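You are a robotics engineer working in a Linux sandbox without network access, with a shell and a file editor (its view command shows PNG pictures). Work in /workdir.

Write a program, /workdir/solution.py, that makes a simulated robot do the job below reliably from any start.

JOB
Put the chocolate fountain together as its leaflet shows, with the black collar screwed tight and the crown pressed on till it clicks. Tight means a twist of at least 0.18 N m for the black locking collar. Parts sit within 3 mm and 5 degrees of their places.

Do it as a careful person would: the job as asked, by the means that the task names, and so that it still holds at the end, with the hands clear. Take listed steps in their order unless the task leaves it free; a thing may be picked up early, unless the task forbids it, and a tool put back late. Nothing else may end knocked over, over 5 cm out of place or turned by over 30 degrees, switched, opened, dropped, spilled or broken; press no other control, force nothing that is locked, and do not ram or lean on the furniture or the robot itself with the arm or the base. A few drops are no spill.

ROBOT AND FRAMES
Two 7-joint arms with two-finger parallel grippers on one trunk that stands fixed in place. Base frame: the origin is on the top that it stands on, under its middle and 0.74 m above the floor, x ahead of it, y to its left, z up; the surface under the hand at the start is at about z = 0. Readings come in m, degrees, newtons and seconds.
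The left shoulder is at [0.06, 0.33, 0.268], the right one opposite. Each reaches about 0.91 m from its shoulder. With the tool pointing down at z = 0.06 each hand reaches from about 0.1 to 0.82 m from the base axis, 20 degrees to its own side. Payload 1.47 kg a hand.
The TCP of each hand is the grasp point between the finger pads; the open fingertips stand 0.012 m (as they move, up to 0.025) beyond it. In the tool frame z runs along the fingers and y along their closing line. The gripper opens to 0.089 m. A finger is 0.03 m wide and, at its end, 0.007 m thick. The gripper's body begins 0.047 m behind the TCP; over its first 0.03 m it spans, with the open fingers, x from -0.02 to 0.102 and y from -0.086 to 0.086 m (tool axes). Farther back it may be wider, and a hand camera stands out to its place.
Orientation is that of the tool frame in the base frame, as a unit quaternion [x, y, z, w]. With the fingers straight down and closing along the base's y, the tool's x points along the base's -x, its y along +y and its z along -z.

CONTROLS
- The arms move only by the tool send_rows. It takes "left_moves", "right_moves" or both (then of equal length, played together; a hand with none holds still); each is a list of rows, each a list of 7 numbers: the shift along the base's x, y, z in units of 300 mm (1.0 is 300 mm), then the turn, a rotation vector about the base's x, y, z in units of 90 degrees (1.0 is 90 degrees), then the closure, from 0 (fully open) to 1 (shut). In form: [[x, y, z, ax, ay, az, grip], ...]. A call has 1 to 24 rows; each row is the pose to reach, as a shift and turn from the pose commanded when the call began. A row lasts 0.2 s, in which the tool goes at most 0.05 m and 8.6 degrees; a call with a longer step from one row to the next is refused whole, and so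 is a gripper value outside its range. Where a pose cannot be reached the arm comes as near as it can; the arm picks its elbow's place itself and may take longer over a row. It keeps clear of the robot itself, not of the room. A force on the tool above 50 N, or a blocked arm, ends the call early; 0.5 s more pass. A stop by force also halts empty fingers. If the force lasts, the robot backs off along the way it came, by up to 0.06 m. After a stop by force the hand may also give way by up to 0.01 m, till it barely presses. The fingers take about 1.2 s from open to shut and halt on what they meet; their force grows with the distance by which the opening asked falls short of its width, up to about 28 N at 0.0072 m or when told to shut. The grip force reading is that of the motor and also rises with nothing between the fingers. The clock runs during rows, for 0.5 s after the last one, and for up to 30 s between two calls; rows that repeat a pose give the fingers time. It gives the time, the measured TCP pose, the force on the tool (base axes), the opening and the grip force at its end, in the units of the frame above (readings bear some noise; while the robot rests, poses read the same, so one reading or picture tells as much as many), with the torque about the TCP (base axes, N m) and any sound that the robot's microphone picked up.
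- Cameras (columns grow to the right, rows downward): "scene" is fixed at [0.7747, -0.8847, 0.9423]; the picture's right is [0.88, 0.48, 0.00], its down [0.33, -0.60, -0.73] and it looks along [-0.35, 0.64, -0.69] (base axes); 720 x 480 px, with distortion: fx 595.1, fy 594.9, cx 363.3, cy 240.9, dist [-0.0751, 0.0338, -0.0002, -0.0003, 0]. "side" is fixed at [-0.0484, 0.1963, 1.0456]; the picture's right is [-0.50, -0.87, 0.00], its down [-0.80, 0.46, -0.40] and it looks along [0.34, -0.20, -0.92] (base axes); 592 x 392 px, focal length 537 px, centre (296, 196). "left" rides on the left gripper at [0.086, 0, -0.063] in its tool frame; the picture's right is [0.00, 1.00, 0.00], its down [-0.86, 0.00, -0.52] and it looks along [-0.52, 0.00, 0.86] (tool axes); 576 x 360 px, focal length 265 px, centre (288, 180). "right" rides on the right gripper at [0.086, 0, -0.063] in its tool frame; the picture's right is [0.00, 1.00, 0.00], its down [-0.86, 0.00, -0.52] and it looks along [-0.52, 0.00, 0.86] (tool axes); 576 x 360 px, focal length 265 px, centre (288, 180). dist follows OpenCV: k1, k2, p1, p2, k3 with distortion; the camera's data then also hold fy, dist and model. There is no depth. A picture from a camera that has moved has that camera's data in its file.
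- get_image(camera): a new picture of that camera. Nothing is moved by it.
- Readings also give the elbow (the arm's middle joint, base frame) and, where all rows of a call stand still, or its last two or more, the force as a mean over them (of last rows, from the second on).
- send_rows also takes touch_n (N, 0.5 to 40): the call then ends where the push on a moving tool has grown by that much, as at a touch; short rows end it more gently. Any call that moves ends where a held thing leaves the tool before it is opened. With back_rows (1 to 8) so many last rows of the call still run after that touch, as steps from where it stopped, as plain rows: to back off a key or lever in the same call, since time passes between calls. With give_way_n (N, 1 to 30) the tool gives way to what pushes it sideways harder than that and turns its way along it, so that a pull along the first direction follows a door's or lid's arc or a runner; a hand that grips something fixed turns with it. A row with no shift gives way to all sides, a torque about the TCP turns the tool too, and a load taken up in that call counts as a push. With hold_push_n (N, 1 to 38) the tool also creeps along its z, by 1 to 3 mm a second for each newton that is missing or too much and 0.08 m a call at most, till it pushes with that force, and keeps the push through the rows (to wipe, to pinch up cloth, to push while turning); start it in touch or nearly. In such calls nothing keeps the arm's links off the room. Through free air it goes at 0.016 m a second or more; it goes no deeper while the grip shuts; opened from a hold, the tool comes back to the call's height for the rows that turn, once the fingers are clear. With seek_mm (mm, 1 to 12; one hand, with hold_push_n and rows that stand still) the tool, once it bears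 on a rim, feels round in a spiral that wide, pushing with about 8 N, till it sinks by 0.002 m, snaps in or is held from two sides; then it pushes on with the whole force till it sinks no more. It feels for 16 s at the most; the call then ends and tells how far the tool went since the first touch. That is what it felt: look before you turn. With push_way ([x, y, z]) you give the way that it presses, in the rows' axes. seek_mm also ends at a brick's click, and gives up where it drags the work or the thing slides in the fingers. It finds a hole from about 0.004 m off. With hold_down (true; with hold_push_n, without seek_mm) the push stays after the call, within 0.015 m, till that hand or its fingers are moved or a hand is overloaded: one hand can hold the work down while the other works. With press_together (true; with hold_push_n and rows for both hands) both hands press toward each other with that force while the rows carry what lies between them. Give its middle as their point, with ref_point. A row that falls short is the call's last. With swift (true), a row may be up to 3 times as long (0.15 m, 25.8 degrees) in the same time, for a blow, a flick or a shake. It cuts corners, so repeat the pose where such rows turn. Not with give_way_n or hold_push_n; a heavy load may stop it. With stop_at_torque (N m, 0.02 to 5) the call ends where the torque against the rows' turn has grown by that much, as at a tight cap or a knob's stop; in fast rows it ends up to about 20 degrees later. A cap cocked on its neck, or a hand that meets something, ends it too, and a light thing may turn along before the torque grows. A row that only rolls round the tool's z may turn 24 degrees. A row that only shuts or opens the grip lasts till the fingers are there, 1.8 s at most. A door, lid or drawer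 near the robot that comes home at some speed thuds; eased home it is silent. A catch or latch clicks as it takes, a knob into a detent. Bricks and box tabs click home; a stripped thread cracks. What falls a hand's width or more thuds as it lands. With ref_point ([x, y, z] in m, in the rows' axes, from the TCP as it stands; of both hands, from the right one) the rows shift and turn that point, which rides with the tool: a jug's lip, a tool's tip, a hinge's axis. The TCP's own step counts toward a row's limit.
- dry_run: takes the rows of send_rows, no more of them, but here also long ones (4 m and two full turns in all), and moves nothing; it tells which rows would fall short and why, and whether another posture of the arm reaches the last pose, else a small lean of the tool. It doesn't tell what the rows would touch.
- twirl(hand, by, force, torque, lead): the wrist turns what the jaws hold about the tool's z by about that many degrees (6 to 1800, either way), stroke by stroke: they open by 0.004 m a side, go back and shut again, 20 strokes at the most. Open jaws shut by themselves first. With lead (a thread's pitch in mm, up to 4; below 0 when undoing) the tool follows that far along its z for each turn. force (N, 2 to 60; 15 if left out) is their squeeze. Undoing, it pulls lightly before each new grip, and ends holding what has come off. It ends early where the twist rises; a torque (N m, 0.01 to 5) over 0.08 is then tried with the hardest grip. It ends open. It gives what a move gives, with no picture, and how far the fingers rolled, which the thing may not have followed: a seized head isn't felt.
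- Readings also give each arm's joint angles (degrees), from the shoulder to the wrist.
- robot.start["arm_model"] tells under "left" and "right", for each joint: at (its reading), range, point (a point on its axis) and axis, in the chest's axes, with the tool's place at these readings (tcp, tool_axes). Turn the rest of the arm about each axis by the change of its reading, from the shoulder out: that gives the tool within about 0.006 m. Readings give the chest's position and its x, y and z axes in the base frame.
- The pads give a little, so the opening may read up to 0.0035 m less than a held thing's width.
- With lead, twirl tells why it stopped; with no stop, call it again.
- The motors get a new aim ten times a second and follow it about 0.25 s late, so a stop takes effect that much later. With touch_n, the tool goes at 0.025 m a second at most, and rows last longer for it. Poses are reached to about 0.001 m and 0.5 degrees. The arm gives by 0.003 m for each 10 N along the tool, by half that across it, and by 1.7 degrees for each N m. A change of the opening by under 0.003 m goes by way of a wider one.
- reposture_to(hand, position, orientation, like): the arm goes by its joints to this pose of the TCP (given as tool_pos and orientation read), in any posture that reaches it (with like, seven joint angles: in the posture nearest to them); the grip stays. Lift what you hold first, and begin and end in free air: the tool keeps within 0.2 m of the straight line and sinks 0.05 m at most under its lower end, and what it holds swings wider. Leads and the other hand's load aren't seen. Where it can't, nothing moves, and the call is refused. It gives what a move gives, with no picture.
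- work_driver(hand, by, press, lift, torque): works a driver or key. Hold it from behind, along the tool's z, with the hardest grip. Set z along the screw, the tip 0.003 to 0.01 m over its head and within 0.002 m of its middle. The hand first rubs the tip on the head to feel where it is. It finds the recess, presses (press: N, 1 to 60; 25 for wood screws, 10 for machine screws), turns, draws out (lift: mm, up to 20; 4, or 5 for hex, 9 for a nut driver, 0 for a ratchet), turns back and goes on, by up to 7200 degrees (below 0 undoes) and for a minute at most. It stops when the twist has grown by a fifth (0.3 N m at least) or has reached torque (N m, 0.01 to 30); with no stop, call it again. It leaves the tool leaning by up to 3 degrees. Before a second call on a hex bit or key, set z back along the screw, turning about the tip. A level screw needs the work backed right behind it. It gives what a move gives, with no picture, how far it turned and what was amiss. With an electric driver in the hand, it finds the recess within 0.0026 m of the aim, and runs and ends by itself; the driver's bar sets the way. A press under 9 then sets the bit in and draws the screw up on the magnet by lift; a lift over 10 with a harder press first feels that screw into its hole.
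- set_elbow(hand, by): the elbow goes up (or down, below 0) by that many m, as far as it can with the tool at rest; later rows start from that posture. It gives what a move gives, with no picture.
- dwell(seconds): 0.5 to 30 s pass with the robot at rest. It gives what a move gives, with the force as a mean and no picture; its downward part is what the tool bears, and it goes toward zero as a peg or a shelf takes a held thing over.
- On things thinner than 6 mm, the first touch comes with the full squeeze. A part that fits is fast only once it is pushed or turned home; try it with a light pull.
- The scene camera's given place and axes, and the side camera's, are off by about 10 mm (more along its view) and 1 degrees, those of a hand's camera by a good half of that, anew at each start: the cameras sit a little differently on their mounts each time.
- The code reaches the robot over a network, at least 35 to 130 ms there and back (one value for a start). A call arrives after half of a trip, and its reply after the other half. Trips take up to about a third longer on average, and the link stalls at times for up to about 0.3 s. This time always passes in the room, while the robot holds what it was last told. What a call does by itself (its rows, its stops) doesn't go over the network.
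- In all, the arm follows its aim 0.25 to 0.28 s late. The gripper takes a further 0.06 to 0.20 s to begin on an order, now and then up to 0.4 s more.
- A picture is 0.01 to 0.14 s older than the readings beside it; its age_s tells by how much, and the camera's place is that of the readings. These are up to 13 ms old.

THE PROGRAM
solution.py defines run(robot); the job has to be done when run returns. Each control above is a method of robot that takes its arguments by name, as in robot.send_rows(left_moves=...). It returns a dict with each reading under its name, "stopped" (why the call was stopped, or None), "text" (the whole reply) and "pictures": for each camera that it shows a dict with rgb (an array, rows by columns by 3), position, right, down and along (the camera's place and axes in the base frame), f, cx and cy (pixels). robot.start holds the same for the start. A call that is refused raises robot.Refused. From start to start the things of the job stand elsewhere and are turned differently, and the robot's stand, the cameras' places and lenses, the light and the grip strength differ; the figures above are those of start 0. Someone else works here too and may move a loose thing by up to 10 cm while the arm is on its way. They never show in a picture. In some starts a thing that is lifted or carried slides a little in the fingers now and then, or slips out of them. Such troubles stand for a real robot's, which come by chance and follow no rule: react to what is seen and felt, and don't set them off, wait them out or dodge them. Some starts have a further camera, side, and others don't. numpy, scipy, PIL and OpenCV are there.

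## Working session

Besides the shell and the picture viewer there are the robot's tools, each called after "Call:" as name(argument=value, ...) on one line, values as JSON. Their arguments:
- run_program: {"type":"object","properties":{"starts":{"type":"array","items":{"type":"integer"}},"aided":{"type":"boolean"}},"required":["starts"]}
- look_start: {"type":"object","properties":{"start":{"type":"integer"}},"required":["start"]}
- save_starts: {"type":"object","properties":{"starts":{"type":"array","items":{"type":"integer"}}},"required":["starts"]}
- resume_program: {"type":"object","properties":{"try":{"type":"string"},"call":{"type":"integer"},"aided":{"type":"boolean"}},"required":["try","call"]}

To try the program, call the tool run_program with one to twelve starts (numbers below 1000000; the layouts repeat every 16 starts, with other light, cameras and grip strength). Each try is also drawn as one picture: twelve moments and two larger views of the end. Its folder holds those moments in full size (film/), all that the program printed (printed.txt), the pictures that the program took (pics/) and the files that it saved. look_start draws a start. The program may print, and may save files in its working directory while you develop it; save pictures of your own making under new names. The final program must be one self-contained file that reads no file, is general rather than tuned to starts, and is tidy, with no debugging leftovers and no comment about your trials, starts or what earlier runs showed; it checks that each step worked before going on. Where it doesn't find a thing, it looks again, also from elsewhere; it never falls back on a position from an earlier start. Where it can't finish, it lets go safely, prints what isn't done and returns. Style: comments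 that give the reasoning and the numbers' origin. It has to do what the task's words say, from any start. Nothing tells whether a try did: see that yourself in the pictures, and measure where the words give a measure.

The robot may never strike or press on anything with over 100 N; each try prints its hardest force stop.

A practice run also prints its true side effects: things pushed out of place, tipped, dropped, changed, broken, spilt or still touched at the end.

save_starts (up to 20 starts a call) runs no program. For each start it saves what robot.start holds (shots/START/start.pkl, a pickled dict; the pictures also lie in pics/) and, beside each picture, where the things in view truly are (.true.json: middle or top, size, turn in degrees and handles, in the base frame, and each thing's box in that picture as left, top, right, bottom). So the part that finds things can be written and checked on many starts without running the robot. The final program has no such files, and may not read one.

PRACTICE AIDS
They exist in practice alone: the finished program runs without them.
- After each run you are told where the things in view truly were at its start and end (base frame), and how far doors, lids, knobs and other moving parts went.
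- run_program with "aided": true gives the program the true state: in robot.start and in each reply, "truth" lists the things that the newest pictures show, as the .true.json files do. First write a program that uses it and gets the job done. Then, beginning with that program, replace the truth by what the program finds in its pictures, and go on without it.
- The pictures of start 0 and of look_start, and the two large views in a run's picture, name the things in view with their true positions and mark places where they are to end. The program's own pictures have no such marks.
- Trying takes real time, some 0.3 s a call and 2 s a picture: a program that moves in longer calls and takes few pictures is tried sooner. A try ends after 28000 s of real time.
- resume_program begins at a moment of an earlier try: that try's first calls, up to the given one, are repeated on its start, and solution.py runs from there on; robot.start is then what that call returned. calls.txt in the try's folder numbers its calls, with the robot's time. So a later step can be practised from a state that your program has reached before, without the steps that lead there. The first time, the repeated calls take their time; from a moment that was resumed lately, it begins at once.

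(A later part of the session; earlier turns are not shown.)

View /workdir/dev/v.png

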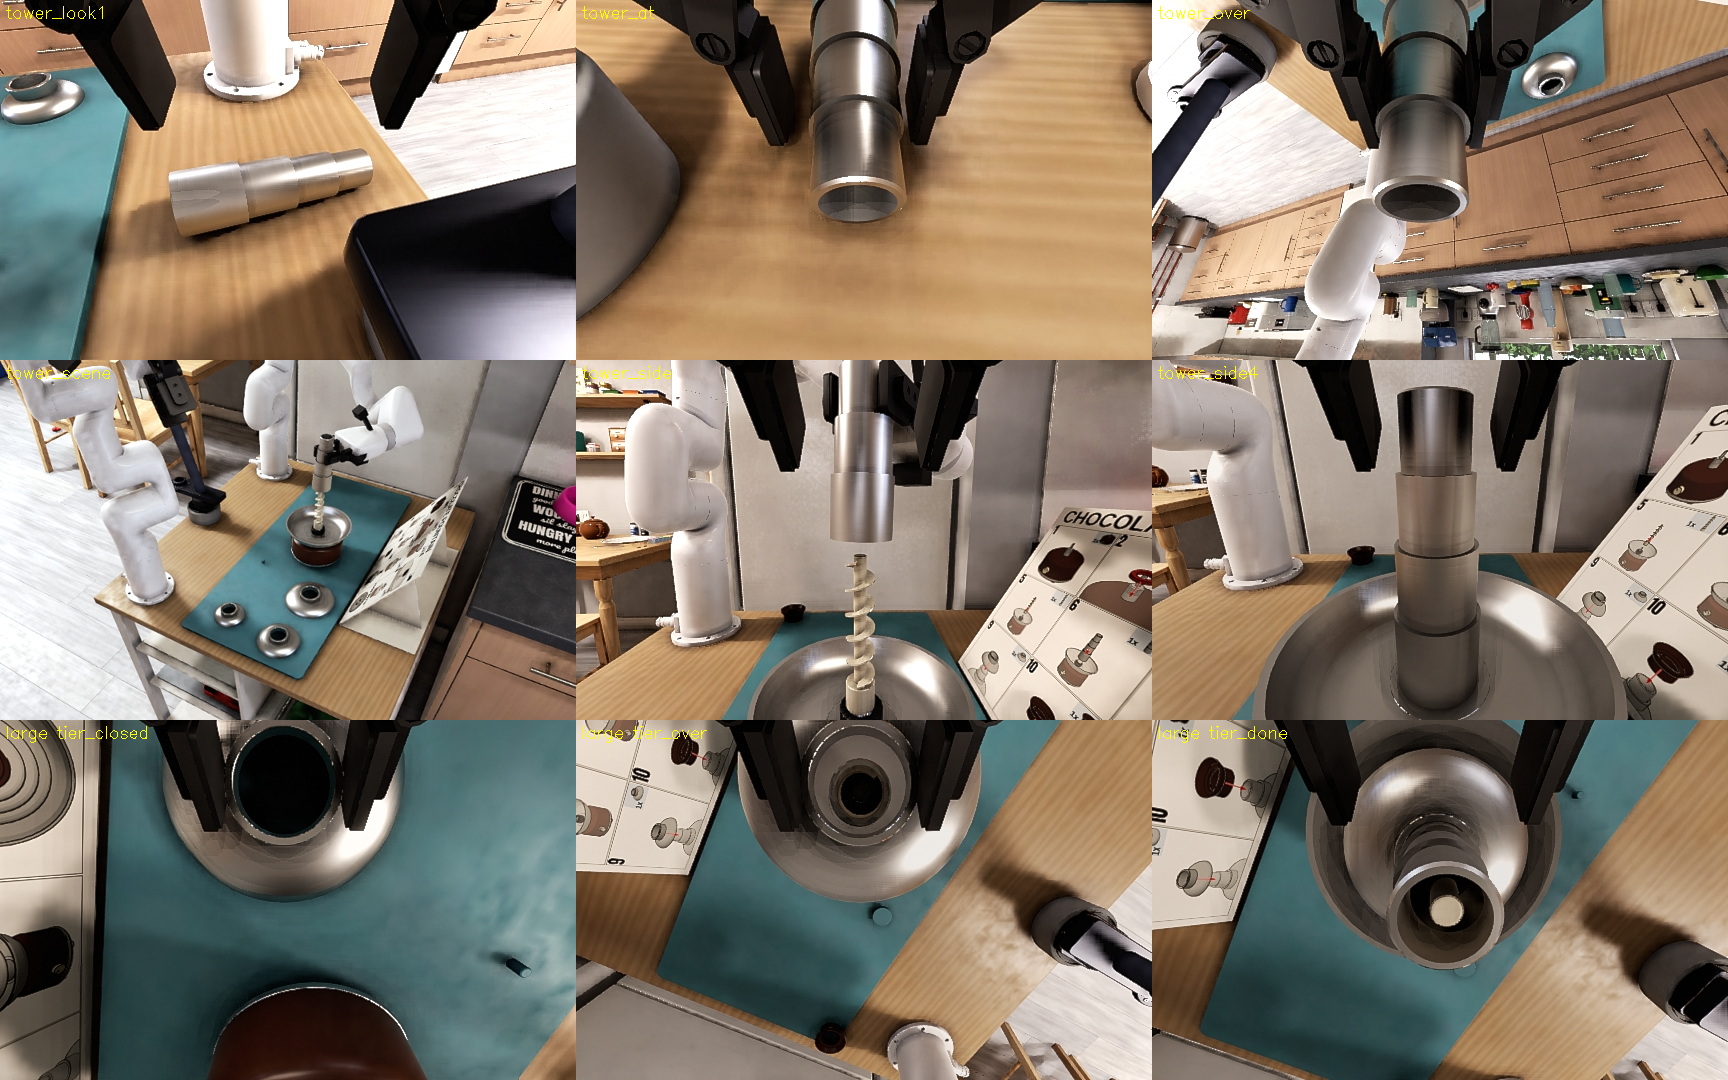

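```bash
cd /workdir; ls; ls src dev runs; wc -l src/* dev/*.py; cat src/a_head.py src/b_arm.py
```

```text
dev
pics
runs
shots
solution.py
src
start0
dev:
cal0.py
cal1.py
carve.py
carve2.py
e2.py
e3.py
fake.py
fk0.py
kin.py
kin0.py
kinlib.py
lay.py
lib0.py
m0.png
m1.png
m2.png
m3.png
meas.py
mk.sh
mont.py
plan0.py
pr.sh
sheet.py
sum.py
t1.py
util.py
v.png
wall.py
x0.py
x1.py
x2.py
x3.py
x4.py
x5.py
x6.py
x7.py

runs:
002_start0
003_start0
004_start0
005_start0
006_start0
007_start0
008_start0
009_start0
010_start0
011_start0
012_start0
013_start0

src:
a_head.py
b_arm.py
c_shape.py
d_vision.py
e_room.py
   92 src/a_head.py
  153 src/b_arm.py
  111 src/c_shape.py
  177 src/d_vision.py
  271 src/e_room.py
   36 dev/cal0.py
   41 dev/cal1.py
   40 dev/carve.py
   28 dev/carve2.py
   20 dev/e2.py
   23 dev/e3.py
   30 dev/fake.py
    5 dev/fk0.py
   59 dev/kin.py
   19 dev/kin0.py
   52 dev/kinlib.py
   14 dev/lay.py
   50 dev/lib0.py
   27 dev/meas.py
   10 dev/mont.py
   85 dev/plan0.py
   11 dev/sheet.py
   10 dev/sum.py
   31 dev/t1.py
    2 dev/util.py
   19 dev/wall.py
  107 dev/x0.py
   21 dev/x1.py
   13 dev/x2.py
   27 dev/x3.py
   15 dev/x4.py
   14 dev/x5.py
   18 dev/x6.py
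   19 dev/x7.py
 1650 total
"""Assemble the chocolate fountain as its leaflet shows.

Order: sealing ring, basin, locking collar (screwed tight), auger, tower, large, medium and small
tier, crown (pressed till it clicks). All of them are round and go down one axis with about 0.6 mm
of play, so each is handled alike: find it by its outline, grip it, measure it in the fingers,
lower it by feel, and look that it sits. Lengths are in m and angles in degrees unless noted.
"""
import collections
import itertools

import cv2
import numpy as np
from scipy import ndimage
from scipy.spatial.transform import Rotation

UP = np.array([0.0, 0.0, 1.0])
HANDS = ("right", "left")
OTHER = {"right": "left", "left": "right"}


class Trouble(Exception):
    """A step did not go as planned."""


# ---------------------------------------------------------------------------------- geometry

def unit(v):
    return np.asarray(v, float) / np.linalg.norm(v, axis=-1, keepdims=True)


def turn(vector):
    """Rotation matrix of a rotation vector given in radians."""
    return Rotation.from_rotvec(vector).as_matrix()


def rot_z(angle):
    c, s = np.cos(np.radians(angle)), np.sin(np.radians(angle))
    o = np.zeros_like(c)
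    return np.stack([c, -s, o, s, c, o, o, o, o + 1], -1).reshape(np.shape(angle) + (3, 3))


def rot_y(angle):
    c, s = np.cos(np.radians(angle)), np.sin(np.radians(angle))
    o = np.zeros_like(c)
    return np.stack([c, o, s, o, o + 1, o, -s, o, c], -1).reshape(np.shape(angle) + (3, 3))


def angle_between(a, b):
    return np.degrees(np.arctan2(np.linalg.norm(np.cross(a, b)), np.dot(a, b)))


def swing(a, b):
    """The smallest rotation that takes direction a to direction b."""
    normal = np.cross(a, b)
    if np.linalg.norm(normal) < 1e-9:
        normal = np.cross(a, [0.6, 0.8, 0.0])
    return turn(unit(normal) * np.radians(angle_between(a, b)))


class Pose:
    """A place p and axes R (as columns). A part's pose has p at its foot and z along its axis."""

    def __init__(self, p=(0, 0, 0), R=np.eye(3)):
        self.p, self.R = np.array(p, float), np.array(R, float)

    def __mul__(self, other):
        return Pose(self.p + self.R @ other.p, self.R @ other.R)

    def inverse(self):
        return Pose(-self.p @ self.R, self.R.T)

    def to_world(self, points):
        return np.asarray(points) @ self.R.T + self.p

    def to_local(self, points):
        return (np.asarray(points) - self.p) @ self.R

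    def moved(self, shift):
        return Pose(self.p + shift, self.R)

    def turned(self, rotation, about):
        return Pose(about + rotation @ (self.p - about), rotation @ self.R)

    @property
    def axis(self):
        return self.R[:, 2]


def tool_axes(heading, lean=0.0):
    """Fingers down with the camera looking toward heading; lean swings the fingers that way too."""
    return rot_z(heading) @ rot_y(180.0 - lean)


# ------------------------------------------------------------------------------------- the arms
# The right arm as robot.start["arm_model"] gives it, turned back to all joints at zero: its axes
# run z, y, z, y, z, y, z. The left arm is its mirror image.

SHOULDER = np.array([0.06, -0.33, 0.268])
UPPER_ARM = np.array([0.0525, 0.0, 0.293])
FOREARM = np.array([-0.0775, 0.0, 0.3425])
WRIST = np.array([-0.076, 0.0, 0.2468])
MIRROR = {"right": np.array([1.0, 1.0, 1.0]), "left": np.array([1.0, -1.0, 1.0])}
TOOL_AT_ZERO = np.diag([-1.0, -1.0, 1.0])
# Plans keep to elbow-up postures well inside the joints' ranges. There the arm cannot meet itself,
# so the robot has no reason to swap a planned posture for another one far away.
JOINT_LOW = np.array([-70.0, -70, -100, 30, -125, -70, -167])
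JOINT_HIGH = np.array([150.0, 95, 100, 158, 125, 150, 167])

# The links' shells as capsules (from, to, radius; mm in each link's frame), as pictures show them.
LINK_SHELLS = (
    [((0, 0, -100), (0, 0, 0), 48), ((0, 30, 0), (0, 30, 0), 50)],
    [((0, 85, 0), (0, 80, 130), 46), ((0, 40, 140), (0, 0, 150), 47), ((0, 0, 190), (0, 0, 190), 47)],
    [((15, 0, 230), (52, 15, 293), 48), ((52, -20, 293), (52, -20, 293), 47)],
    [((0, -78, 0), (-77, -75, 107), 45), ((-77, -35, 112), (-77, 0, 117), 45),
     ((-77, 0, 150), (-77, 0, 177), 44)],
    [((0, 0, -130), (0, -10, -115), 44), ((0, -45, -85), (0, -62, -35), 33), ((0, -55, 0), (0, -20, 0), 42)],
    [((0, 10, 0), (-76, 0, 0), 48), ((-76, 0, 35), (-76, 0, 90), 48)],
)
# The gripper's body, the box on its back, and the camera on its stalk (mm, tool frame).
HAND_SHELLS = [((0, -28, -69), (0, 28, -69), 26), ((0, -22, -95), (0, 22, -95), 33),
               ((0, -10, -130), (0, 10, -130), 41), ((-45, 0, -92), (-45, 0, -108), 21),
               ((45, 0, -117), (80, 0, -92), 9), ((94, 0, -83), (94, 0, -83), 21)]
FULL_GAP = 0.089
FINGER_HALF_WIDTH = 0.016
CAMERA_MOUNT = Pose((0.086, 0.0, -0.063), rot_y(-31.15) @ rot_z(90.0))


def balls(capsules):
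    """Rows (x, y, z, radius) in m of balls strung along capsules given in mm."""
    rows = [[*centre, radius] for a, b, radius in capsules
            for centre in np.linspace(a, b, int(np.ceil(np.linalg.norm(np.subtract(a, b)) / radius)) + 1)]
    return np.array(rows) / 1000


LINK_BALLS = [balls(shells) for shells in LINK_SHELLS]
LINK_OF_BALL = np.concatenate([[i] * len(b) for i, b in enumerate(LINK_BALLS)])
LINK_RADII = np.concatenate(LINK_BALLS)[:, 3]


def fingertip(gap):
    """How far the fingertips stand beyond the TCP: they swing on links of 55 mm, 12 mm when open."""
    sideways = 0.0355 - (FULL_GAP - gap) / 2
    return 0.012 + np.sqrt(0.055 ** 2 - sideways ** 2) - 0.042


def hand_balls(gap):
    """The gripper as balls in the tool frame, with the fingers this far apart."""
    tip, inner = 1000 * fingertip(gap), 500 * gap
    knuckle = (52 + 0.38 * 1000 * gap - 5, -38 - 0.3 * 1000 * gap)
    capsules = list(HAND_SHELLS)
    for side in (1, -1):
        for back, thick in ((3.5, 3.5), (9, 3.5), (17, 6), (27, 6), (37, 6)):
            y, x = side * (inner + thick), 16 - thick
            capsules.append(((-x, y, tip - back), (x, y, tip - back), thick))
        capsules.append(((0, side * (inner + 12), tip - 48), (0, side * knuckle[0], knuckle[1]), 12))
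    return balls(capsules)


def link_frames(q):
    """Axes and origins of the right arm's seven links for joint angles q (any leading shape)."""
    q = np.asarray(q, float)
    axes = [rot_z(q[..., 0])]
    for j in range(1, 7):
        axes.append(axes[-1] @ (rot_y if j % 2 else rot_z)(q[..., j]))
    shoulder = np.broadcast_to(SHOULDER, q.shape[:-1] + (3,))
    elbow = shoulder + axes[2] @ UPPER_ARM
    wrist = elbow + axes[3] @ FOREARM
    return axes, [shoulder, shoulder, shoulder, elbow, wrist, wrist, wrist + axes[5] @ WRIST]


def mirrored(hand, p, R):
    m = MIRROR[hand]
    return p * m, R * m * m[:, None]


def forward(hand, q):
    """Place and axes of the tool."""
    axes, origins = link_frames(q)
    return mirrored(hand, origins[6], axes[6] @ TOOL_AT_ZERO)


def arm_centres(hand, q):
    axes, origins = link_frames(q)
    return np.concatenate([origins[i][..., None, :] + b[:, :3] @ np.swapaxes(axes[i], -1, -2)
                           for i, b in enumerate(LINK_BALLS)], -2) * MIRROR[hand]


def postures(hand, tools):
    """Joint angles that put the tool at these poses, and which pose each set belongs to.

    There is a set for every 4 degrees of the last joint. That joint fixes the wrist point, whose
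    distance from the shoulder fixes the elbow, and the forearm must stand square to the wrist's hinge.
    """
    which, q7 = (v.ravel() for v in np.meshgrid(np.arange(len(tools)), np.arange(-164.0, 165.0, 4.0)))
    p, R = mirrored(hand, np.array([t.p for t in tools])[which], np.array([t.R for t in tools])[which])
    R6 = R @ TOOL_AT_ZERO @ rot_z(-q7)
    reach, hinge = p - R6 @ WRIST - SHOULDER, R6[:, :, 1]
    a, b = np.linalg.norm(UPPER_ARM), np.linalg.norm(FOREARM)
    found = []
    with np.errstate(invalid="ignore", divide="ignore"):
        bend = np.arccos(((reach ** 2).sum(1) - a * a - b * b) / (2 * a * b))
        q4 = np.degrees(bend + np.arctan2(UPPER_ARM[0], UPPER_ARM[2]) - np.arctan2(FOREARM[0], FOREARM[2]))
        in_forearm = rot_y(-q4) @ UPPER_ARM + FOREARM
        flat = reach - (reach * hinge).sum(1, keepdims=True) * hinge
        cosine = in_forearm[:, 2:] / np.linalg.norm(flat, axis=1, keepdims=True)
        for elbow_side in (1, -1):
            z = cosine * unit(flat) + elbow_side * np.sqrt(1 - cosine ** 2) * np.cross(hinge, unit(flat))
            x = (reach - in_forearm[:, 2:] * z) / in_forearm[:, :1]
            R4 = np.stack([x, np.cross(z, x), z], -1)
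            R3, rest = R4 @ rot_y(-q4), np.swapaxes(R4, 1, 2) @ R6
            for s in (1, -1):
                q1, q2, q3, q5, q6 = np.degrees([
                    np.arctan2(s * R3[:, 1, 2], s * R3[:, 0, 2]), s * np.arccos(R3[:, 2, 2]),
                    np.arctan2(s * R3[:, 2, 1], -s * R3[:, 2, 0]),
                    np.arctan2(-rest[:, 0, 1], rest[:, 1, 1]), np.arctan2(-rest[:, 2, 0], rest[:, 2, 2])])
                found.append(np.stack([q1, q2, q3, q4, q5, q6, q7], 1))
        found = np.concatenate(found)
        within = ((found > JOINT_LOW) & (found < JOINT_HIGH)).all(1)
    return found[within], np.tile(which, 4)[within]


def follow(hand, q, tool):
    """The postures on a straight way to this pose with the least joint motion, as rows are played.

    None if the way leaves the joints' ranges or crosses a singular posture.
    """
    p, R = mirrored(hand, tool.p, tool.R)
    p0, R0 = forward("right", q)
    twist = Rotation.from_matrix(R @ R0.T).as_rotvec()
    steps = int(max(np.linalg.norm(p - p0) / 0.012, np.linalg.norm(twist) / 0.08)) + 1
    way = [np.array(q, float)]
    for share in np.arange(1, steps + 1) / steps:
        q, aim = way[-1], turn(twist * share) @ R0
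        for _ in range(2):
            axes, origins = link_frames(q)
            hinges = np.array([axes[j][:, 1 if j % 2 else 2] for j in range(7)])
            jacobian = np.hstack([np.cross(hinges, origins[6] - np.array(origins)), hinges]).T
            miss = np.r_[p0 + (p - p0) * share - origins[6],
                         Rotation.from_matrix(aim @ (axes[6] @ TOOL_AT_ZERO).T).as_rotvec()]
            q = q + np.degrees(np.linalg.pinv(jacobian) @ miss)
        if np.abs(q - way[-1]).max() > 14 or (q < JOINT_LOW - 5).any() or (q > JOINT_HIGH + 3).any():
            return None
        way.append(q)
    return np.array(way)
```

```bash
cd /workdir; cat src/c_shape.py src/d_vision.py
```

```text
# ------------------------------------------------------------------------------------ the parts

class Shape:
    """A round part, given by its section: corners (radius, height, trust) in mm, anticlockwise.

    Trust is how sharply the edge at that corner, and the flank after it, show in pictures.
    """
    CELL, PAD = 0.00025, 0.02

    def __init__(self, colour, corners):
        corners = np.array(corners, float)
        self.colour, self.section, self.trust = colour, corners[:, :2] / 1000, corners[:, 2]
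        self.radius, self.height = self.section.max(0)
        self.flanks = np.roll(self.section, -1, 0) - self.section
        self.normals = unit(self.flanks[:, ::-1] * [1, -1])
        size = np.int32((np.array([self.height + self.PAD, self.radius]) + self.PAD) / self.CELL)
        solid = cv2.fillPoly(np.zeros(size, np.uint8),
                             [np.int32(np.round((self.section + [0, self.PAD]) / self.CELL))], 1)
        self.depth = (ndimage.distance_transform_edt(solid == 0)
                      - ndimage.distance_transform_edt(solid)) * self.CELL
        self.cover = self.balls()

    def distance(self, points):
        """Signed distance from the part's surface, for points in its frame."""
        r = np.hypot(points[..., 0], points[..., 1]) / self.CELL
        z = (points[..., 2] + self.PAD) / self.CELL
        column, row = np.minimum(r, self.depth.shape[1] - 1), np.clip(z, 0, self.depth.shape[0] - 1)
        near = self.depth[np.int32(row + 0.49), np.int32(column + 0.49)]
        beyond = np.hypot(r - column, z - row) * self.CELL
        return np.where(beyond > 0, np.hypot(beyond + self.PAD, np.sqrt(np.abs(near ** 2 - self.PAD ** 2))), near)

    def hides(self, points, eye):
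        """Which points (in the part's frame) its body hides from the eye."""
        ways = unit(eye - points)
        nearest = ((UP * self.height / 2 - points) * ways).sum(1)
        span = np.hypot(self.radius, self.height / 2)
        hidden = np.linalg.norm(points + nearest[:, None] * ways - UP * self.height / 2, axis=1) < span
        first = np.maximum(nearest[hidden] - span, 0.001)
        last = np.clip(nearest[hidden] + span, first, np.linalg.norm(eye - points[hidden], axis=1))
        along = np.linspace(first, last, int(span / 0.001) + 10, axis=1)[..., None]
        hidden[hidden] = self.distance(points[hidden, None] + along * ways[hidden, None]).min(1) < -0.0006
        return hidden

    def edges(self, eye, spacing):
        """Points, tangents and trust of the sharp rims and the outline that the eye sees."""
        found = []
        bearing, away = np.arctan2(eye[1], eye[0]), np.hypot(eye[0], eye[1]) + 1e-9
        for i in np.flatnonzero(self.trust):
            (r, z), before, normal, flank = self.section[i], self.normals[i - 1], self.normals[i], self.flanks[i]
            if r > 0 and before[0] * normal[1] - before[1] * normal[0] > 0:
                phi = np.linspace(0, 2 * np.pi, int(2 * np.pi * r / spacing) + 6, endpoint=False)
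                sight = np.stack([away * np.cos(phi - bearing) - r, np.full_like(phi, eye[2] - z)], 1)
                facing = (sight @ before > 0).astype(int) + (sight @ normal > 0)
                phi = phi[(facing == 1) | ((facing == 2) & (before @ normal < 0.5))]
                c, s = np.cos(phi), np.sin(phi)
                found.append(np.stack([r * c, r * s, z + 0 * c, -s, c, 0 * c, i + 0 * c], 1))
            grazing = normal[0] * r - normal[1] * (eye[2] - z)
            if r > 0 and normal[0] > 0 and abs(grazing) < normal[0] * away:
                count = int(np.linalg.norm(flank) / spacing) + 1
                rz = self.section[i] + (np.arange(count)[:, None] + 0.5) / count * flank
                for phi in bearing + np.array([1, -1]) * np.arccos(grazing / (normal[0] * away)):
                    spread = np.array([[np.cos(phi), np.sin(phi), 0], UP])
                    found.append(np.hstack([rz @ spread, np.tile([*unit(flank) @ spread, i], (count, 1))]))
        found = np.concatenate(found)
        found = found[~self.hides(found[:, :3], eye)]
        self.last_index = found[:, 6].astype(int)
        return found[:, :3], found[:, 3:6], self.trust[found[:, 6].astype(int)]

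    def balls(self):
        """Balls (x, y, z, radius) that cover the part, to carry it clear of other things."""
        rows = []
        for (r, z), flank in zip(self.section, self.flanks):
            for share in np.arange(0, 1, 0.02 / np.linalg.norm(flank)):
                r1, z1 = np.array([r, z]) + share * flank
                phi = np.linspace(0, 2 * np.pi, int(r1 / 0.004) + 1, endpoint=False)
                rows += [(r1 * np.cos(a), r1 * np.sin(a), z1, 0.003) for a in phi]
        rows = np.array(rows)
        return rows[np.unique(np.round(rows[:, :3] / 0.018), axis=0, return_index=True)[1]]


def tier(skirt, bore, height):
    """A dome with a neck of 12 mm on top, whose wall is 3.9 mm thick."""
    neck, rise = bore + 3.9, height - 12
    dome = [(neck + (skirt - neck) * r, rise * z) for r, z in ((1, 0), (0.9, 0.25), (0.68, 0.6), (0.33, 0.89))]
    return Shape("steel", [(*corner, 0.3) for corner in dome]
                 + [(neck, rise, 0.5), (neck, height, 0.7), (bore, height, 1), (bore, rise - 2, 0)]
                 + [(r - 2.5, max(z - 2, 0), 0) for r, z in dome[::-1]])


# The sections were measured in close pictures of the parts, to about 0.3 mm.
SHAPES = {
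    "base": Shape("brown", [(0, 4, 0), (70, 4, 0), (70, 9, 0.5), (70, 55, 0.5), (68, 62, 0.5), (62, 67, 0.5),
                            (30, 75, 0.2), (11, 75, 1), (11, 97.5, 0.5), (9.5, 99, 0), (4.2, 99, 1),
                            (4.2, 119.5, 0.5), (0, 119.5, 0)]),
    "ring": Shape("red", [(11.7, 0, 0.5), (20.9, 0, 1), (20.9, 6, 1), (11.7, 6, 0.5)]),
    "basin": Shape("steel", [(11.75, 0, 0.3), (55, 0, 0), (72, 9, 0), (82, 22, 0), (85, 30, 0), (87.8, 30.5, 0.5),
                             (87.8, 33, 1), (83.3, 33, 0.5), (79, 23, 0), (69, 11, 0), (53, 3, 0), (11.75, 3, 1)]),
    "collar": Shape("black", [(11.5, 0, 0.3), (17.6, 0, 1), (17.6, 15, 1), (11.5, 15, 0.5)]),
    "auger": Shape("cream", [(0, 0, 0), (12, 0, 1), (12, 21, 0.7), (4.8, 21, 0.7), (4.8, 128, 1), (0, 128, 0)]),
    "auger's sweep": Shape("cream", [(0, 0, 0), (12, 0, 0), (12, 128, 0), (0, 128, 0)]),
    "tower": Shape("steel", [(19, 0, 0.7), (23.5, 0, 1), (23.5, 44, 0.5), (20.8, 44, 1), (20.8, 83, 0.5),
                             (18.2, 83, 1), (18.2, 119, 0.5), (15.6, 119, 1), (15.6, 150, 1), (13, 150, 1),
                             (13, 22, 0), (19, 18, 0)]),
    "large tier": tier(63, 21.4, 31),
    "medium tier": tier(51.5, 18.8, 30),
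    "small tier": tier(39.5, 16.3, 28),
    "crown": Shape("dark", [(16.3, 0, 0.3), (20.3, 0, 0.7), (20.3, 12, 0.7), (26.9, 24, 1), (24.5, 24, 0),
                            (20.5, 15, 0), (16.3, 15, 0.3)]),
}


# --------------------------------------------------------------------------------------- seeing

class View:
    """A hand camera's picture. mounts[hand] is where that camera truly sits, from its stated pose."""

    def __init__(self, picture, hand, gap, robot_balls, mounts):
        self.rgb, self.hand, self.gap, self.mounts = picture["rgb"], hand, gap, mounts
        u, _, vt = np.linalg.svd(np.stack([picture["right"], picture["down"], picture["along"]], 1))
        self.stated = Pose(picture["position"], u @ vt)
        self.tool = self.stated * CAMERA_MOUNT.inverse()
        # The stated centre counts from the picture's corner, OpenCV from the first pixel's middle.
        self.focal, self.centre = picture["f"], np.array([picture["cx"], picture["cy"]]) - 0.5
        self.robot_balls = robot_balls
        # The root lifts the dark parts' edges, which are as sharp as any but faint.
        lifted = cv2.GaussianBlur(np.sqrt(np.float32(self.rgb) / 255 + 0.02) * 255, (0, 0), 0.6)
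        self.slopes = [cv2.Sobel(lifted, -1, 1 - k, k, scale=1 / 8) for k in (0, 1)]
        self.refresh()

    def refresh(self):
        """Take up the newest calibration, and mark what the robot itself hides."""
        self.eye = self.stated * self.mounts[self.hand]
        self.open = np.ones(self.rgb.shape[:2], np.uint8)
        for *centre, radius in self.robot_balls:
            (u, v), depth = self.project(np.array(centre))
            if depth > radius:
                stretch = np.hypot(self.focal, np.linalg.norm([u, v] - self.centre))
                cv2.circle(self.open, (int(u), int(v)), int(stretch * radius / depth), 0, -1)
        tip, inner = fingertip(self.gap), self.gap / 2
        for side, (thick, end) in itertools.product((1, -1), ((0.007, tip), (0.013, tip - 0.011), (0.03, tip - 0.05))):
            box = itertools.product((-0.017, 0.017), side * np.array([inner - 0.0007, inner + thick + 0.001]),
                                    (end + 0.001, -0.047))
            corners = self.project(self.tool.to_world(list(box)))[0]
            cv2.fillConvexPoly(self.open, cv2.convexHull(np.int32(np.round(corners))), 0)
        self.open[[0, 1, -2, -1]] = self.open[:, [0, 1, -2, -1]] = 0

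    def project(self, points):
        local = self.eye.to_local(points)
        depth = local[..., 2]
        return local[..., :2] / np.maximum(depth, 0.01)[..., None] * self.focal + self.centre, depth

    def sees(self, points):
        pixels, depth = self.project(points)
        column, row = np.moveaxis(np.int32(np.clip(pixels + 0.5, 0, np.array(self.open.shape[::-1]) - 1)), -1, 0)
        return (self.open[row, column] > 0) & (depth > 0.02)

    def contrast(self, pixels, normals):
        """The change of colour per pixel across edges with these normals, less half that along them."""
        gx, gy = (cv2.remap(s, np.float32(pixels), None, cv2.INTER_LINEAR) for s in self.slopes)
        nx, ny = np.float32(normals.T)[:, :, None, None]
        across, along = gx * nx + gy * ny, gy * nx - gx * ny
        return np.maximum(np.sqrt((across ** 2).sum(-1)) - 0.5 * np.sqrt((along ** 2).sum(-1)), 0)


class Trace:
    """Edges of a model as one view should show them."""
    FAINT = 5.0  # contrast at which an edge counts half; grain and soft shadows stay under it

    def __init__(self, view, points, tangents, trust):
        self.view, self.points, self.trust = view, points, trust
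        self.pixels, self.depth = view.project(points)
        ahead = view.project(points + 1e-4 * tangents)[0] - self.pixels + 1e-12
        self.normals = unit(ahead)[:, ::-1] * [1, -1]

    @classmethod
    def of_part(cls, view, name, pose, others=(), every=2.0):
        """One point for so many pixels of edge; others are (name, pose) of things that may hide it."""
        shape = SHAPES[name]
        eye = pose.to_local(view.eye.p)
        points, tangents, trust = shape.edges(eye, every * np.linalg.norm(eye - UP * shape.height / 2) / view.focal)
        points, tangents = pose.to_world(points), tangents @ pose.R.T
        keep = view.sees(points)
        for other, place in others:
            keep[keep] = ~SHAPES[other].hides(place.to_local(points[keep]), place.to_local(view.eye.p))
        trace = cls(view, points[keep], tangents[keep], trust[keep])
        trace.index = shape.last_index[keep]
        return trace

    @classmethod
    def of_fingers(cls, view):
        """The straight edges of the open fingers' outline."""
        tip, inner = fingertip(view.gap), view.gap / 2
        points, tangents = [], []
        for side, (a, b) in itertools.product((1, -1), FINGER_EDGES):
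            a, b = ((np.array(end) / 1000 + [0, inner, tip]) * [1, side, 1] for end in (a, b))
            points += list(np.linspace(a, b, 10))
            tangents += [unit(b - a)] * 10
        return cls(view, view.tool.to_world(points), np.array(tangents) @ view.tool.R.T, np.ones(len(points)))

    def support(self, shifts):
        """For each shift of the model, the trust of the points that then lie on an edge."""
        if not len(self.points):
            return np.zeros(len(shifts))
        contrast = self.view.contrast(self.view.project(self.points[:, None] + shifts)[0], self.normals)
        return self.trust @ (contrast / (contrast + self.FAINT))

    def misses(self, reach):
        """How far (pixels, along the normal) the best edge within reach lies, and its strength (0 to 1)."""
        steps = np.arange(-reach - 0.5, reach + 0.6, 0.5)
        contrast = self.view.contrast(self.pixels[:, None] + steps[:, None] * self.normals[:, None], self.normals)
        before, here, after = contrast[:, :-2], contrast[:, 1:-1], contrast[:, 2:]
        strength = np.where((here > before) & (here >= after), here / (here + self.FAINT), 0)
        best = np.arange(len(here)), np.argmax(strength ** 2 * np.exp(-(steps[1:-1] / reach) ** 2), 1)
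        vertex = (after - before)[best] / (4 * (2 * here - before - after)[best] + 1e-6)
        return steps[1:-1][best[1]] + np.clip(vertex, -0.25, 0.25), strength[best]

    def rates(self):
        """Pixels along the normal for each m that a point moves, in base axes."""
        slant = ((self.pixels - self.view.centre) * self.normals).sum(1, keepdims=True)
        return np.hstack([self.normals * self.view.focal, -slant]) / self.depth[:, None] @ self.view.eye.R.T


# Pieces of a finger's outline (mm; across, outward from the pad, beyond the tip).
FINGER_EDGES = (((-15.5, 0, -28), (-15.5, 0, -5)), ((-11, 0, 0), (11, 0, 0)),
                ((14.5, 1.5, -0.7), (14.5, 5, -0.7)), ((15, 12, -30), (15, 12, -14)))
# A hand camera's stated pose is steady to 0.15 mm and 0.04 degrees, its mount off by 6 mm and 0.6.
VIEW_NOISE = np.array([0.00015] * 3 + [0.0007] * 3)
MOUNT_ERROR = np.array([0.006] * 3 + [0.01] * 3)


def grid(reach, step, heights=(0.0,)):
    """Level shifts within a disc, at each of the heights."""
    line = np.arange(-int(reach / step), int(reach / step) + 1) * step
    return np.array([s for s in itertools.product(line, line, heights) if np.hypot(s[0], s[1]) <= reach + 1e-9])


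def agreement(traces, shifts=np.zeros((1, 3))):
    """For each shift, the share of the model's edges that the pictures bear out."""
    # The added trust keeps a few lucky points of a part that is barely in view from counting.
    return sum(t.support(shifts) for t in traces) / (sum(t.trust.sum() for t in traces) + 8)


def adjust(views, poses, doubt, others=(), calibrate=False, reaches=(3, 3, 2, 2, 1.5)):
    """Least squares of the parts' poses (a dict by name) on the views' edges; returns the new poses.

    doubt is a matrix whose columns are the ways a part may be off: shift (m) and tilt (radians) about
    its middle. With calibrate, the mount of the views' camera is fitted too, held by the fingers' edges.
    """
    poses, free = dict(poses), doubt.shape[1]
    first_mount = free * len(poses)
    size = first_mount + 6 + 6 * len(views)
    so_far = np.zeros(size)
    middle = {name: UP * SHAPES[name].height / 2 for name in poses}
    for reach in reaches:
        normal, pull = np.eye(size), -so_far.copy()
        for v, view in enumerate(views):
            for k, name in enumerate(list(poses) + ["fingers"] * calibrate):
                if name == "fingers":
                    trace = Trace.of_fingers(view)
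                else:
                    trace = Trace.of_part(view, name, poses[name],
                                          list(others) + [item for item in poses.items() if item[0] != name])
                if not len(trace.points):
                    continue
                miss, strength = trace.misses(reach)
                rates, rows = trace.rates(), np.zeros((len(miss), size))
                by_eye = -np.hstack([rates @ view.eye.R, np.cross(trace.points - view.eye.p, rates) @ view.eye.R])
                rows[:, first_mount:first_mount + 6] = by_eye * MOUNT_ERROR * calibrate
                if name != "fingers":
                    lever = trace.points - poses[name].to_world(middle[name])
                    rows[:, free * k:free * (k + 1)] = np.hstack([rates, np.cross(lever, rates)]) @ doubt
                    rows[:, first_mount + 6 * (v + 1):first_mount + 6 * (v + 2)] = by_eye * VIEW_NOISE
                weight = trace.trust * strength ** 2 / (1 + (2.5 * miss / reach) ** 2)
                normal += rows.T @ (rows * weight[:, None])
                pull += rows.T @ (weight * miss)
        step = np.linalg.solve(normal, pull)
        so_far[:first_mount] += step[:first_mount]
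        for k, name in enumerate(poses):
            change = doubt @ step[free * k:free * (k + 1)]
            poses[name] = poses[name].turned(turn(change[3:]), poses[name].to_world(middle[name])).moved(change[:3])
        if calibrate:
            change = step[first_mount:first_mount + 6] * MOUNT_ERROR
            views[0].mounts[views[0].hand] *= Pose(change[:3], turn(change[3:]))
            for view in views:
                view.refresh()
    return poses
```

```bash
cd /workdir; cat src/e_room.py
```

```text
# ------------------------------------------------------------------------------------- the room

BOARD_HALF, BOARD_TOP = np.array([0.165, 0.4]), 0.009
# From the board's middle: the fridge stands 0.5 m to the left, the leaflet's foot 0.17 m ahead.
FRIDGE_SIDE, LEAFLET_FOOT = 0.5, 0.17
# The camera mast between the arms, and the arms' feet, as capsules (from, to, radius).
STAND = [((0, 0, -0.05), (0, 0, 0.03), 0.052), ((0.02, 0, 0.07), (-0.09, 0, 0.07), 0.037),
         ((-0.01, 0, 0.07), (-0.2, 0, 0.8), 0.028)]
FEET = [((0.06, y, -0.05), (0.06, y, top), radius) for y in (-0.33, 0.33) for top, radius in ((0.17, 0.052), (-0.02, 0.072))]
LINK_PADDING = 0.012  # the links' shells are known less well than the hand


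def capsule_distance(points, capsules):
    distances = []
    for a, b, radius in capsules:
        way = np.subtract(b, a)
        along = np.clip((points - a) @ way / (way @ way), 0, 1)
        distances.append(np.linalg.norm(points - a - along[..., None] * way, axis=-1) - radius)
    return np.min(distances, 0)


def box_distance(beyond):
    """Signed distance from a box, given how far points lie beyond each pair of its faces."""
    return np.linalg.norm(np.maximum(beyond, 0), axis=-1) + np.minimum(beyond.max(-1), 0)


class Room:
    """The board's middle and the poses of the parts that are not in a hand."""

    def __init__(self, board):
        self.board, self.parts = np.array(board, float), {}

    def floor(self, points):
        """Height of the board or the table under these points."""
        return BOARD_TOP * (np.abs(points[..., :2] - self.board) < BOARD_HALF).all(-1)

    def distances(self, points, skip=()):
        """From each point to each obstacle in turn (first axis)."""
        x, y, z = np.moveaxis(points - [*self.board, 0], -1, 0)
        board = box_distance(np.stack([np.abs(x) - BOARD_HALF[0], np.abs(y) - BOARD_HALF[1], z - BOARD_TOP], -1))
        # The leaflet leans back by 22 degrees; it is 0.42 wide, 0.265 high and up to 0.03 off the middle.
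        leaflet = box_distance(np.stack([0.375 * z - 0.927 * (x - LEAFLET_FOOT), np.abs(y) - 0.24, z - 0.27], -1))
        found = [np.minimum(z, board), FRIDGE_SIDE - y, leaflet, capsule_distance(points, STAND),
                 np.minimum(0.42 - x, points[..., 0] + 0.2)]  # cupboards ahead, chairs behind
        return found + [SHAPES["auger's sweep" if name == "auger" else name].distance(pose.to_local(points))
                        for name, pose in self.parts.items() if name not in skip]


Plan = collections.namedtuple("Plan", "cost option tools entry")
# Postures that hold an idle arm high and out of the way, the left one clear of the fridge.
PARKED = {"left": np.array([22.0, -5, 5, 50, 0, 75, 0]), "right": np.array([-25.0, -20, 0, 70, 0, 90, 0])}


class Arm:
    """One arm: its readings, what it holds, and moves that keep clear of the room."""
    TRAVEL_MARGIN = 0.02

    def __init__(self, link, hand, room):
        self.link, self.hand, self.room, self.other = link, hand, room, None
        self.grip, self.held, self.in_hand = 0.0, None, None
        self.biases = []

    def reading(self, name):
        return np.array(self.link.reply[self.hand + "_" + name])

    @property
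    def q(self):
        return self.reading("joint angles")

    @property
    def gap(self):
        return float(self.reading("finger_gap"))

    @property
    def read_tool(self):
        return Pose(self.reading("tool_pos"), Rotation.from_quat(self.reading("orientation")).as_matrix())

    @property
    def tool(self):
        """The tool's pose as the camera's data give it; the plain reading is off by a steady mm."""
        bias = np.mean(self.biases, 0) if self.biases else np.zeros(6)
        return Pose(self.read_tool.p + bias[:3], turn(bias[3:]) @ self.read_tool.R)

    def load_balls(self, gap=None):
        """The hand and what it holds, in the tool frame."""
        rows = hand_balls(self.gap if gap is None else gap)
        if self.held:
            cover = SHAPES[self.held].cover
            rows = np.vstack([rows, np.c_[self.in_hand.to_world(cover[:, :3]), cover[:, 3]]])
        return rows

    def link_balls(self):
        return np.c_[arm_centres(self.hand, self.q), LINK_RADII]

    def all_balls(self):
        load = self.load_balls()
        return np.vstack([self.link_balls(), np.c_[self.tool.to_world(load[:, :3]), load[:, 3]]])

    # ------------------------------------------------------------------------------- clearance

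    def from_other(self, centres, radii):
        """The least distance of these balls from the other arm, less the 2 cm that the robot keeps itself."""
        other = self.other.all_balls()
        squared = (centres ** 2).sum(-1)[..., None] + (other[:, :3] ** 2).sum(1) - 2 * centres @ other[:, :3].T
        return ((np.sqrt(np.abs(squared)) - other[:, 3]).min(-1) - radii).min(-1) - 0.02

    def load_clearance(self, p, R, load, skip=()):
        """For tool poses (any leading shape), the room that the hand has to each obstacle (first axis)."""
        centres = p[..., None, :] + load[:, :3] @ np.swapaxes(R, -1, -2)
        distances = self.room.distances(centres, skip) + [capsule_distance(centres, FEET)]
        return np.array([(d - load[:, 3]).min(-1) for d in distances] + [self.from_other(centres, load[:, 3])])

    def link_clearance(self, q):
        """The same for the links, at postures q."""
        centres, radii = arm_centres(self.hand, q), LINK_RADII + LINK_PADDING
        feet = np.where(LINK_OF_BALL > 2, capsule_distance(centres, FEET), 1)
        distances = [(d - radii).min(-1) for d in self.room.distances(centres) + [feet]]
        near, far = LINK_OF_BALL <= 1, LINK_OF_BALL == 5
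        ends = np.concatenate([centres[..., far, :], forward(self.hand, q)[0][..., None, :]], -2)
        own = np.linalg.norm(ends[..., None, :] - centres[..., None, near, :], axis=-1).min((-1, -2)) - 0.11
        return np.array(distances + [own, self.from_other(centres, radii)])

    def clearance(self, q, load):
        return np.concatenate([self.link_clearance(q), self.load_clearance(*forward(self.hand, q), load)])

    # -------------------------------------------------------------------------------- planning

    def plans(self, options, load=None, skip=(), motion=0.5):
        """Yields Plans, best first. An option is (cost, poses): the pose that matters, then the way out.

        The load (balls in the tool frame) need not keep clear of the parts named in skip. A posture
        costs for the motion to get there, for being cramped, and for nearing a limit or a singularity.
        """
        if not options:
            return
        q, which = postures(self.hand, [tools[0] for _, tools in options])
        cost = (np.array([cost for cost, _ in options], float)[which]
                + motion * np.linalg.norm((q - self.q) * [1, 1, 1, 1, 0.7, 0.7, 0.4], axis=1)
                + 4 * np.maximum(15 - np.minimum(q - JOINT_LOW, JOINT_HIGH - q), 0).sum(1)
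                + np.maximum(np.abs(q[:, 2]) - 60, 0) + 3 * np.maximum(25 - np.abs(q[:, 5]), 0))
        load = self.load_balls() if load is None else load
        hand_room, tries, order = {}, np.zeros(len(options)), np.argsort(cost)
        for batch in np.split(order, range(800, len(order), 800)):
            for i in set(which[batch]) - set(hand_room):
                tools = options[i][1]
                room = self.load_clearance(np.array([t.p for t in tools]), np.array([t.R for t in tools]), load, skip)
                hand_room[i] = min(room[0].min() + 0.02 * (room[0].min() > 0), room[1:].min())
            room = np.array([hand_room[i] for i in which[batch]])
            batch, room = batch[room > 0], room[room > 0]
            link_room = self.link_clearance(q[batch]).min(0) if len(batch) else room
            total = cost[batch] + 4000 * np.maximum(0.025 - link_room, 0) + 6000 * np.maximum(0.015 - room, 0)
            for k in np.argsort(total):
                option = which[batch[k]]
                if link_room[k] > 0 and tries[option] < 3:
                    tries[option] += 1
                    entry = self.lead_in(q[batch[k]], options[option][1][1:])
                    if entry is not None:
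                        yield Plan(total[k], option, options[option][1], entry)

    def enter(self, plans):
        """Travel to the entry of the first of these plans that a free way leads to, and return it."""
        for plan in itertools.islice(plans, 6):
            route = self.route(plan.entry)
            if route:
                self.travel(route)
                return plan
        raise Trouble("the %s arm finds no free way" % self.hand)

    def lead_in(self, q, tools):
        """From posture q straight through these poses: the last posture, or None if that cannot be done."""
        for tool in tools:
            way = follow(self.hand, q, tool)
            if way is None or self.link_clearance(way).min() < 0:
                return None
            q = way[-1]
        return q

    def route(self, goal):
        """Postures from here to the goal, between which the joints can turn evenly; None if there are none."""
        start, load = self.q, self.load_balls()
        # Where an end lies nearer to an obstacle than the margin, the way must only come no nearer.
        least = np.minimum(self.clearance(np.array([start, goal]), load).min(1) - 0.002, self.TRAVEL_MARGIN)[:, None]

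        def advance(a, b):
            """The farthest posture on the way from a to b that is free."""
            way = np.linspace(a, b, int(np.abs(a - b).max() / 2.5) + 2)
            for first in range(1, len(way), 12):
                blocked = (self.clearance(way[first:first + 12], load) < least).any(0)
                if blocked.any():
                    return way[max(first + blocked.argmax() - 2, 0)]
            return b

        # Two trees of free ways grow from the ends toward random postures until they meet.
        trees, chance = ([[start]], [[goal]]), np.random.default_rng(0)
        for attempt in range(300):
            aim = start + (goal - start) * chance.random() + chance.normal(0, min(10 + attempt, 50), 7)
            aim = np.clip(aim, JOINT_LOW + 3, JOINT_HIGH - 3) if attempt else goal
            met = []
            for tree in trees[::(-1) ** attempt]:
                branch = min(tree, key=lambda way: np.linalg.norm(way[-1] - aim))
                aim = advance(branch[-1], aim)
                met.append(branch + [aim])
                tree += [met[-1]] * bool(np.abs(aim - branch[-1]).max() > 3)
            if np.allclose(met[0][-1], met[1][-1]):
                out, back = met[::(-1) ** attempt]
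                stops, route = out[1:] + back[-2::-1], [start]
                while stops:
                    last = max([0] + [i for i, stop in enumerate(stops) if advance(route[-1], stop) is stop])
                    route, stops = route + [stops[last]], stops[last + 1:]
                return route
        return None

    # ---------------------------------------------------------------------------------- moving

    def travel(self, route):
        """Go by the joints, in legs of 50 degrees so that the robot keeps to the planned way."""
        for a, b in zip(route, route[1:]):
            for q in np.linspace(a, b, int(np.abs(a - b).max() / 50) + 2)[1:]:
                p, R = forward(self.hand, q)
                reply = self.link.call("reposture_to", hand=self.hand, position=p.tolist(), like=q.tolist(),
                                       orientation=Rotation.from_matrix(R).as_quat().tolist())
                if reply["stopped"]:
                    raise Trouble("the %s arm was stopped on its way: %s" % (self.hand, reply["stopped"]))

    def park(self):
        if np.abs(self.q - PARKED[self.hand])[:6].max() > 12:
            self.enter([Plan(0, 0, [], np.r_[PARKED[self.hand][:6], np.clip(self.q[6], -150, 150)])])

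    def rows(self, rows, **options):
        """Play rows of (shift, rotation vector in radians); returns why they were stopped, if they were."""
        rows = [[*np.asarray(shift) / 0.3, *np.asarray(twist) / (np.pi / 2), self.grip] for shift, twist in rows]
        return self.link.call("send_rows", **{self.hand + "_moves": np.array(rows).tolist()}, **options)["stopped"]

    def move(self, tool, step=0.025, **options):
        """Go straight to this pose, by at most step and 6 degrees a row, easing in and out."""
        shift, twist = tool.p - self.tool.p, Rotation.from_matrix(tool.R @ self.tool.R.T).as_rotvec()
        count = int(max(np.linalg.norm(shift) / step, np.linalg.norm(twist) / 0.105))
        shares = np.cumsum([0.5] + [1.0] * count + [0.5]) / (count + 1)
        done = 0.0
        for first in range(0, len(shares), 24):
            part = shares[first:first + 24]
            stopped = self.rows([(shift * (s - done), twist * (s - done)) for s in part], **options)
            if stopped:
                return stopped
            done = part[-1]
        return None

    def shift(self, shift, **options):
        return self.move(self.tool.moved(shift), **options)

    def set_gap(self, gap):
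        self.grip = float(np.clip(1 - gap / FULL_GAP, 0, 1))
        self.rows([(np.zeros(3), np.zeros(3))] * 2)


class Link:
    """The robot's controls, with the newest readings kept."""

    def __init__(self, robot):
        self.robot, self.reply = robot, robot.start

    def call(self, control, **arguments):
        try:
            reply = getattr(self.robot, control)(**arguments)
        except self.robot.Refused as refusal:
            raise Trouble("%s was refused: %s" % (control, refusal)) from None
        if "left_tool_pos" in reply:
            self.reply = reply
        return reply
```

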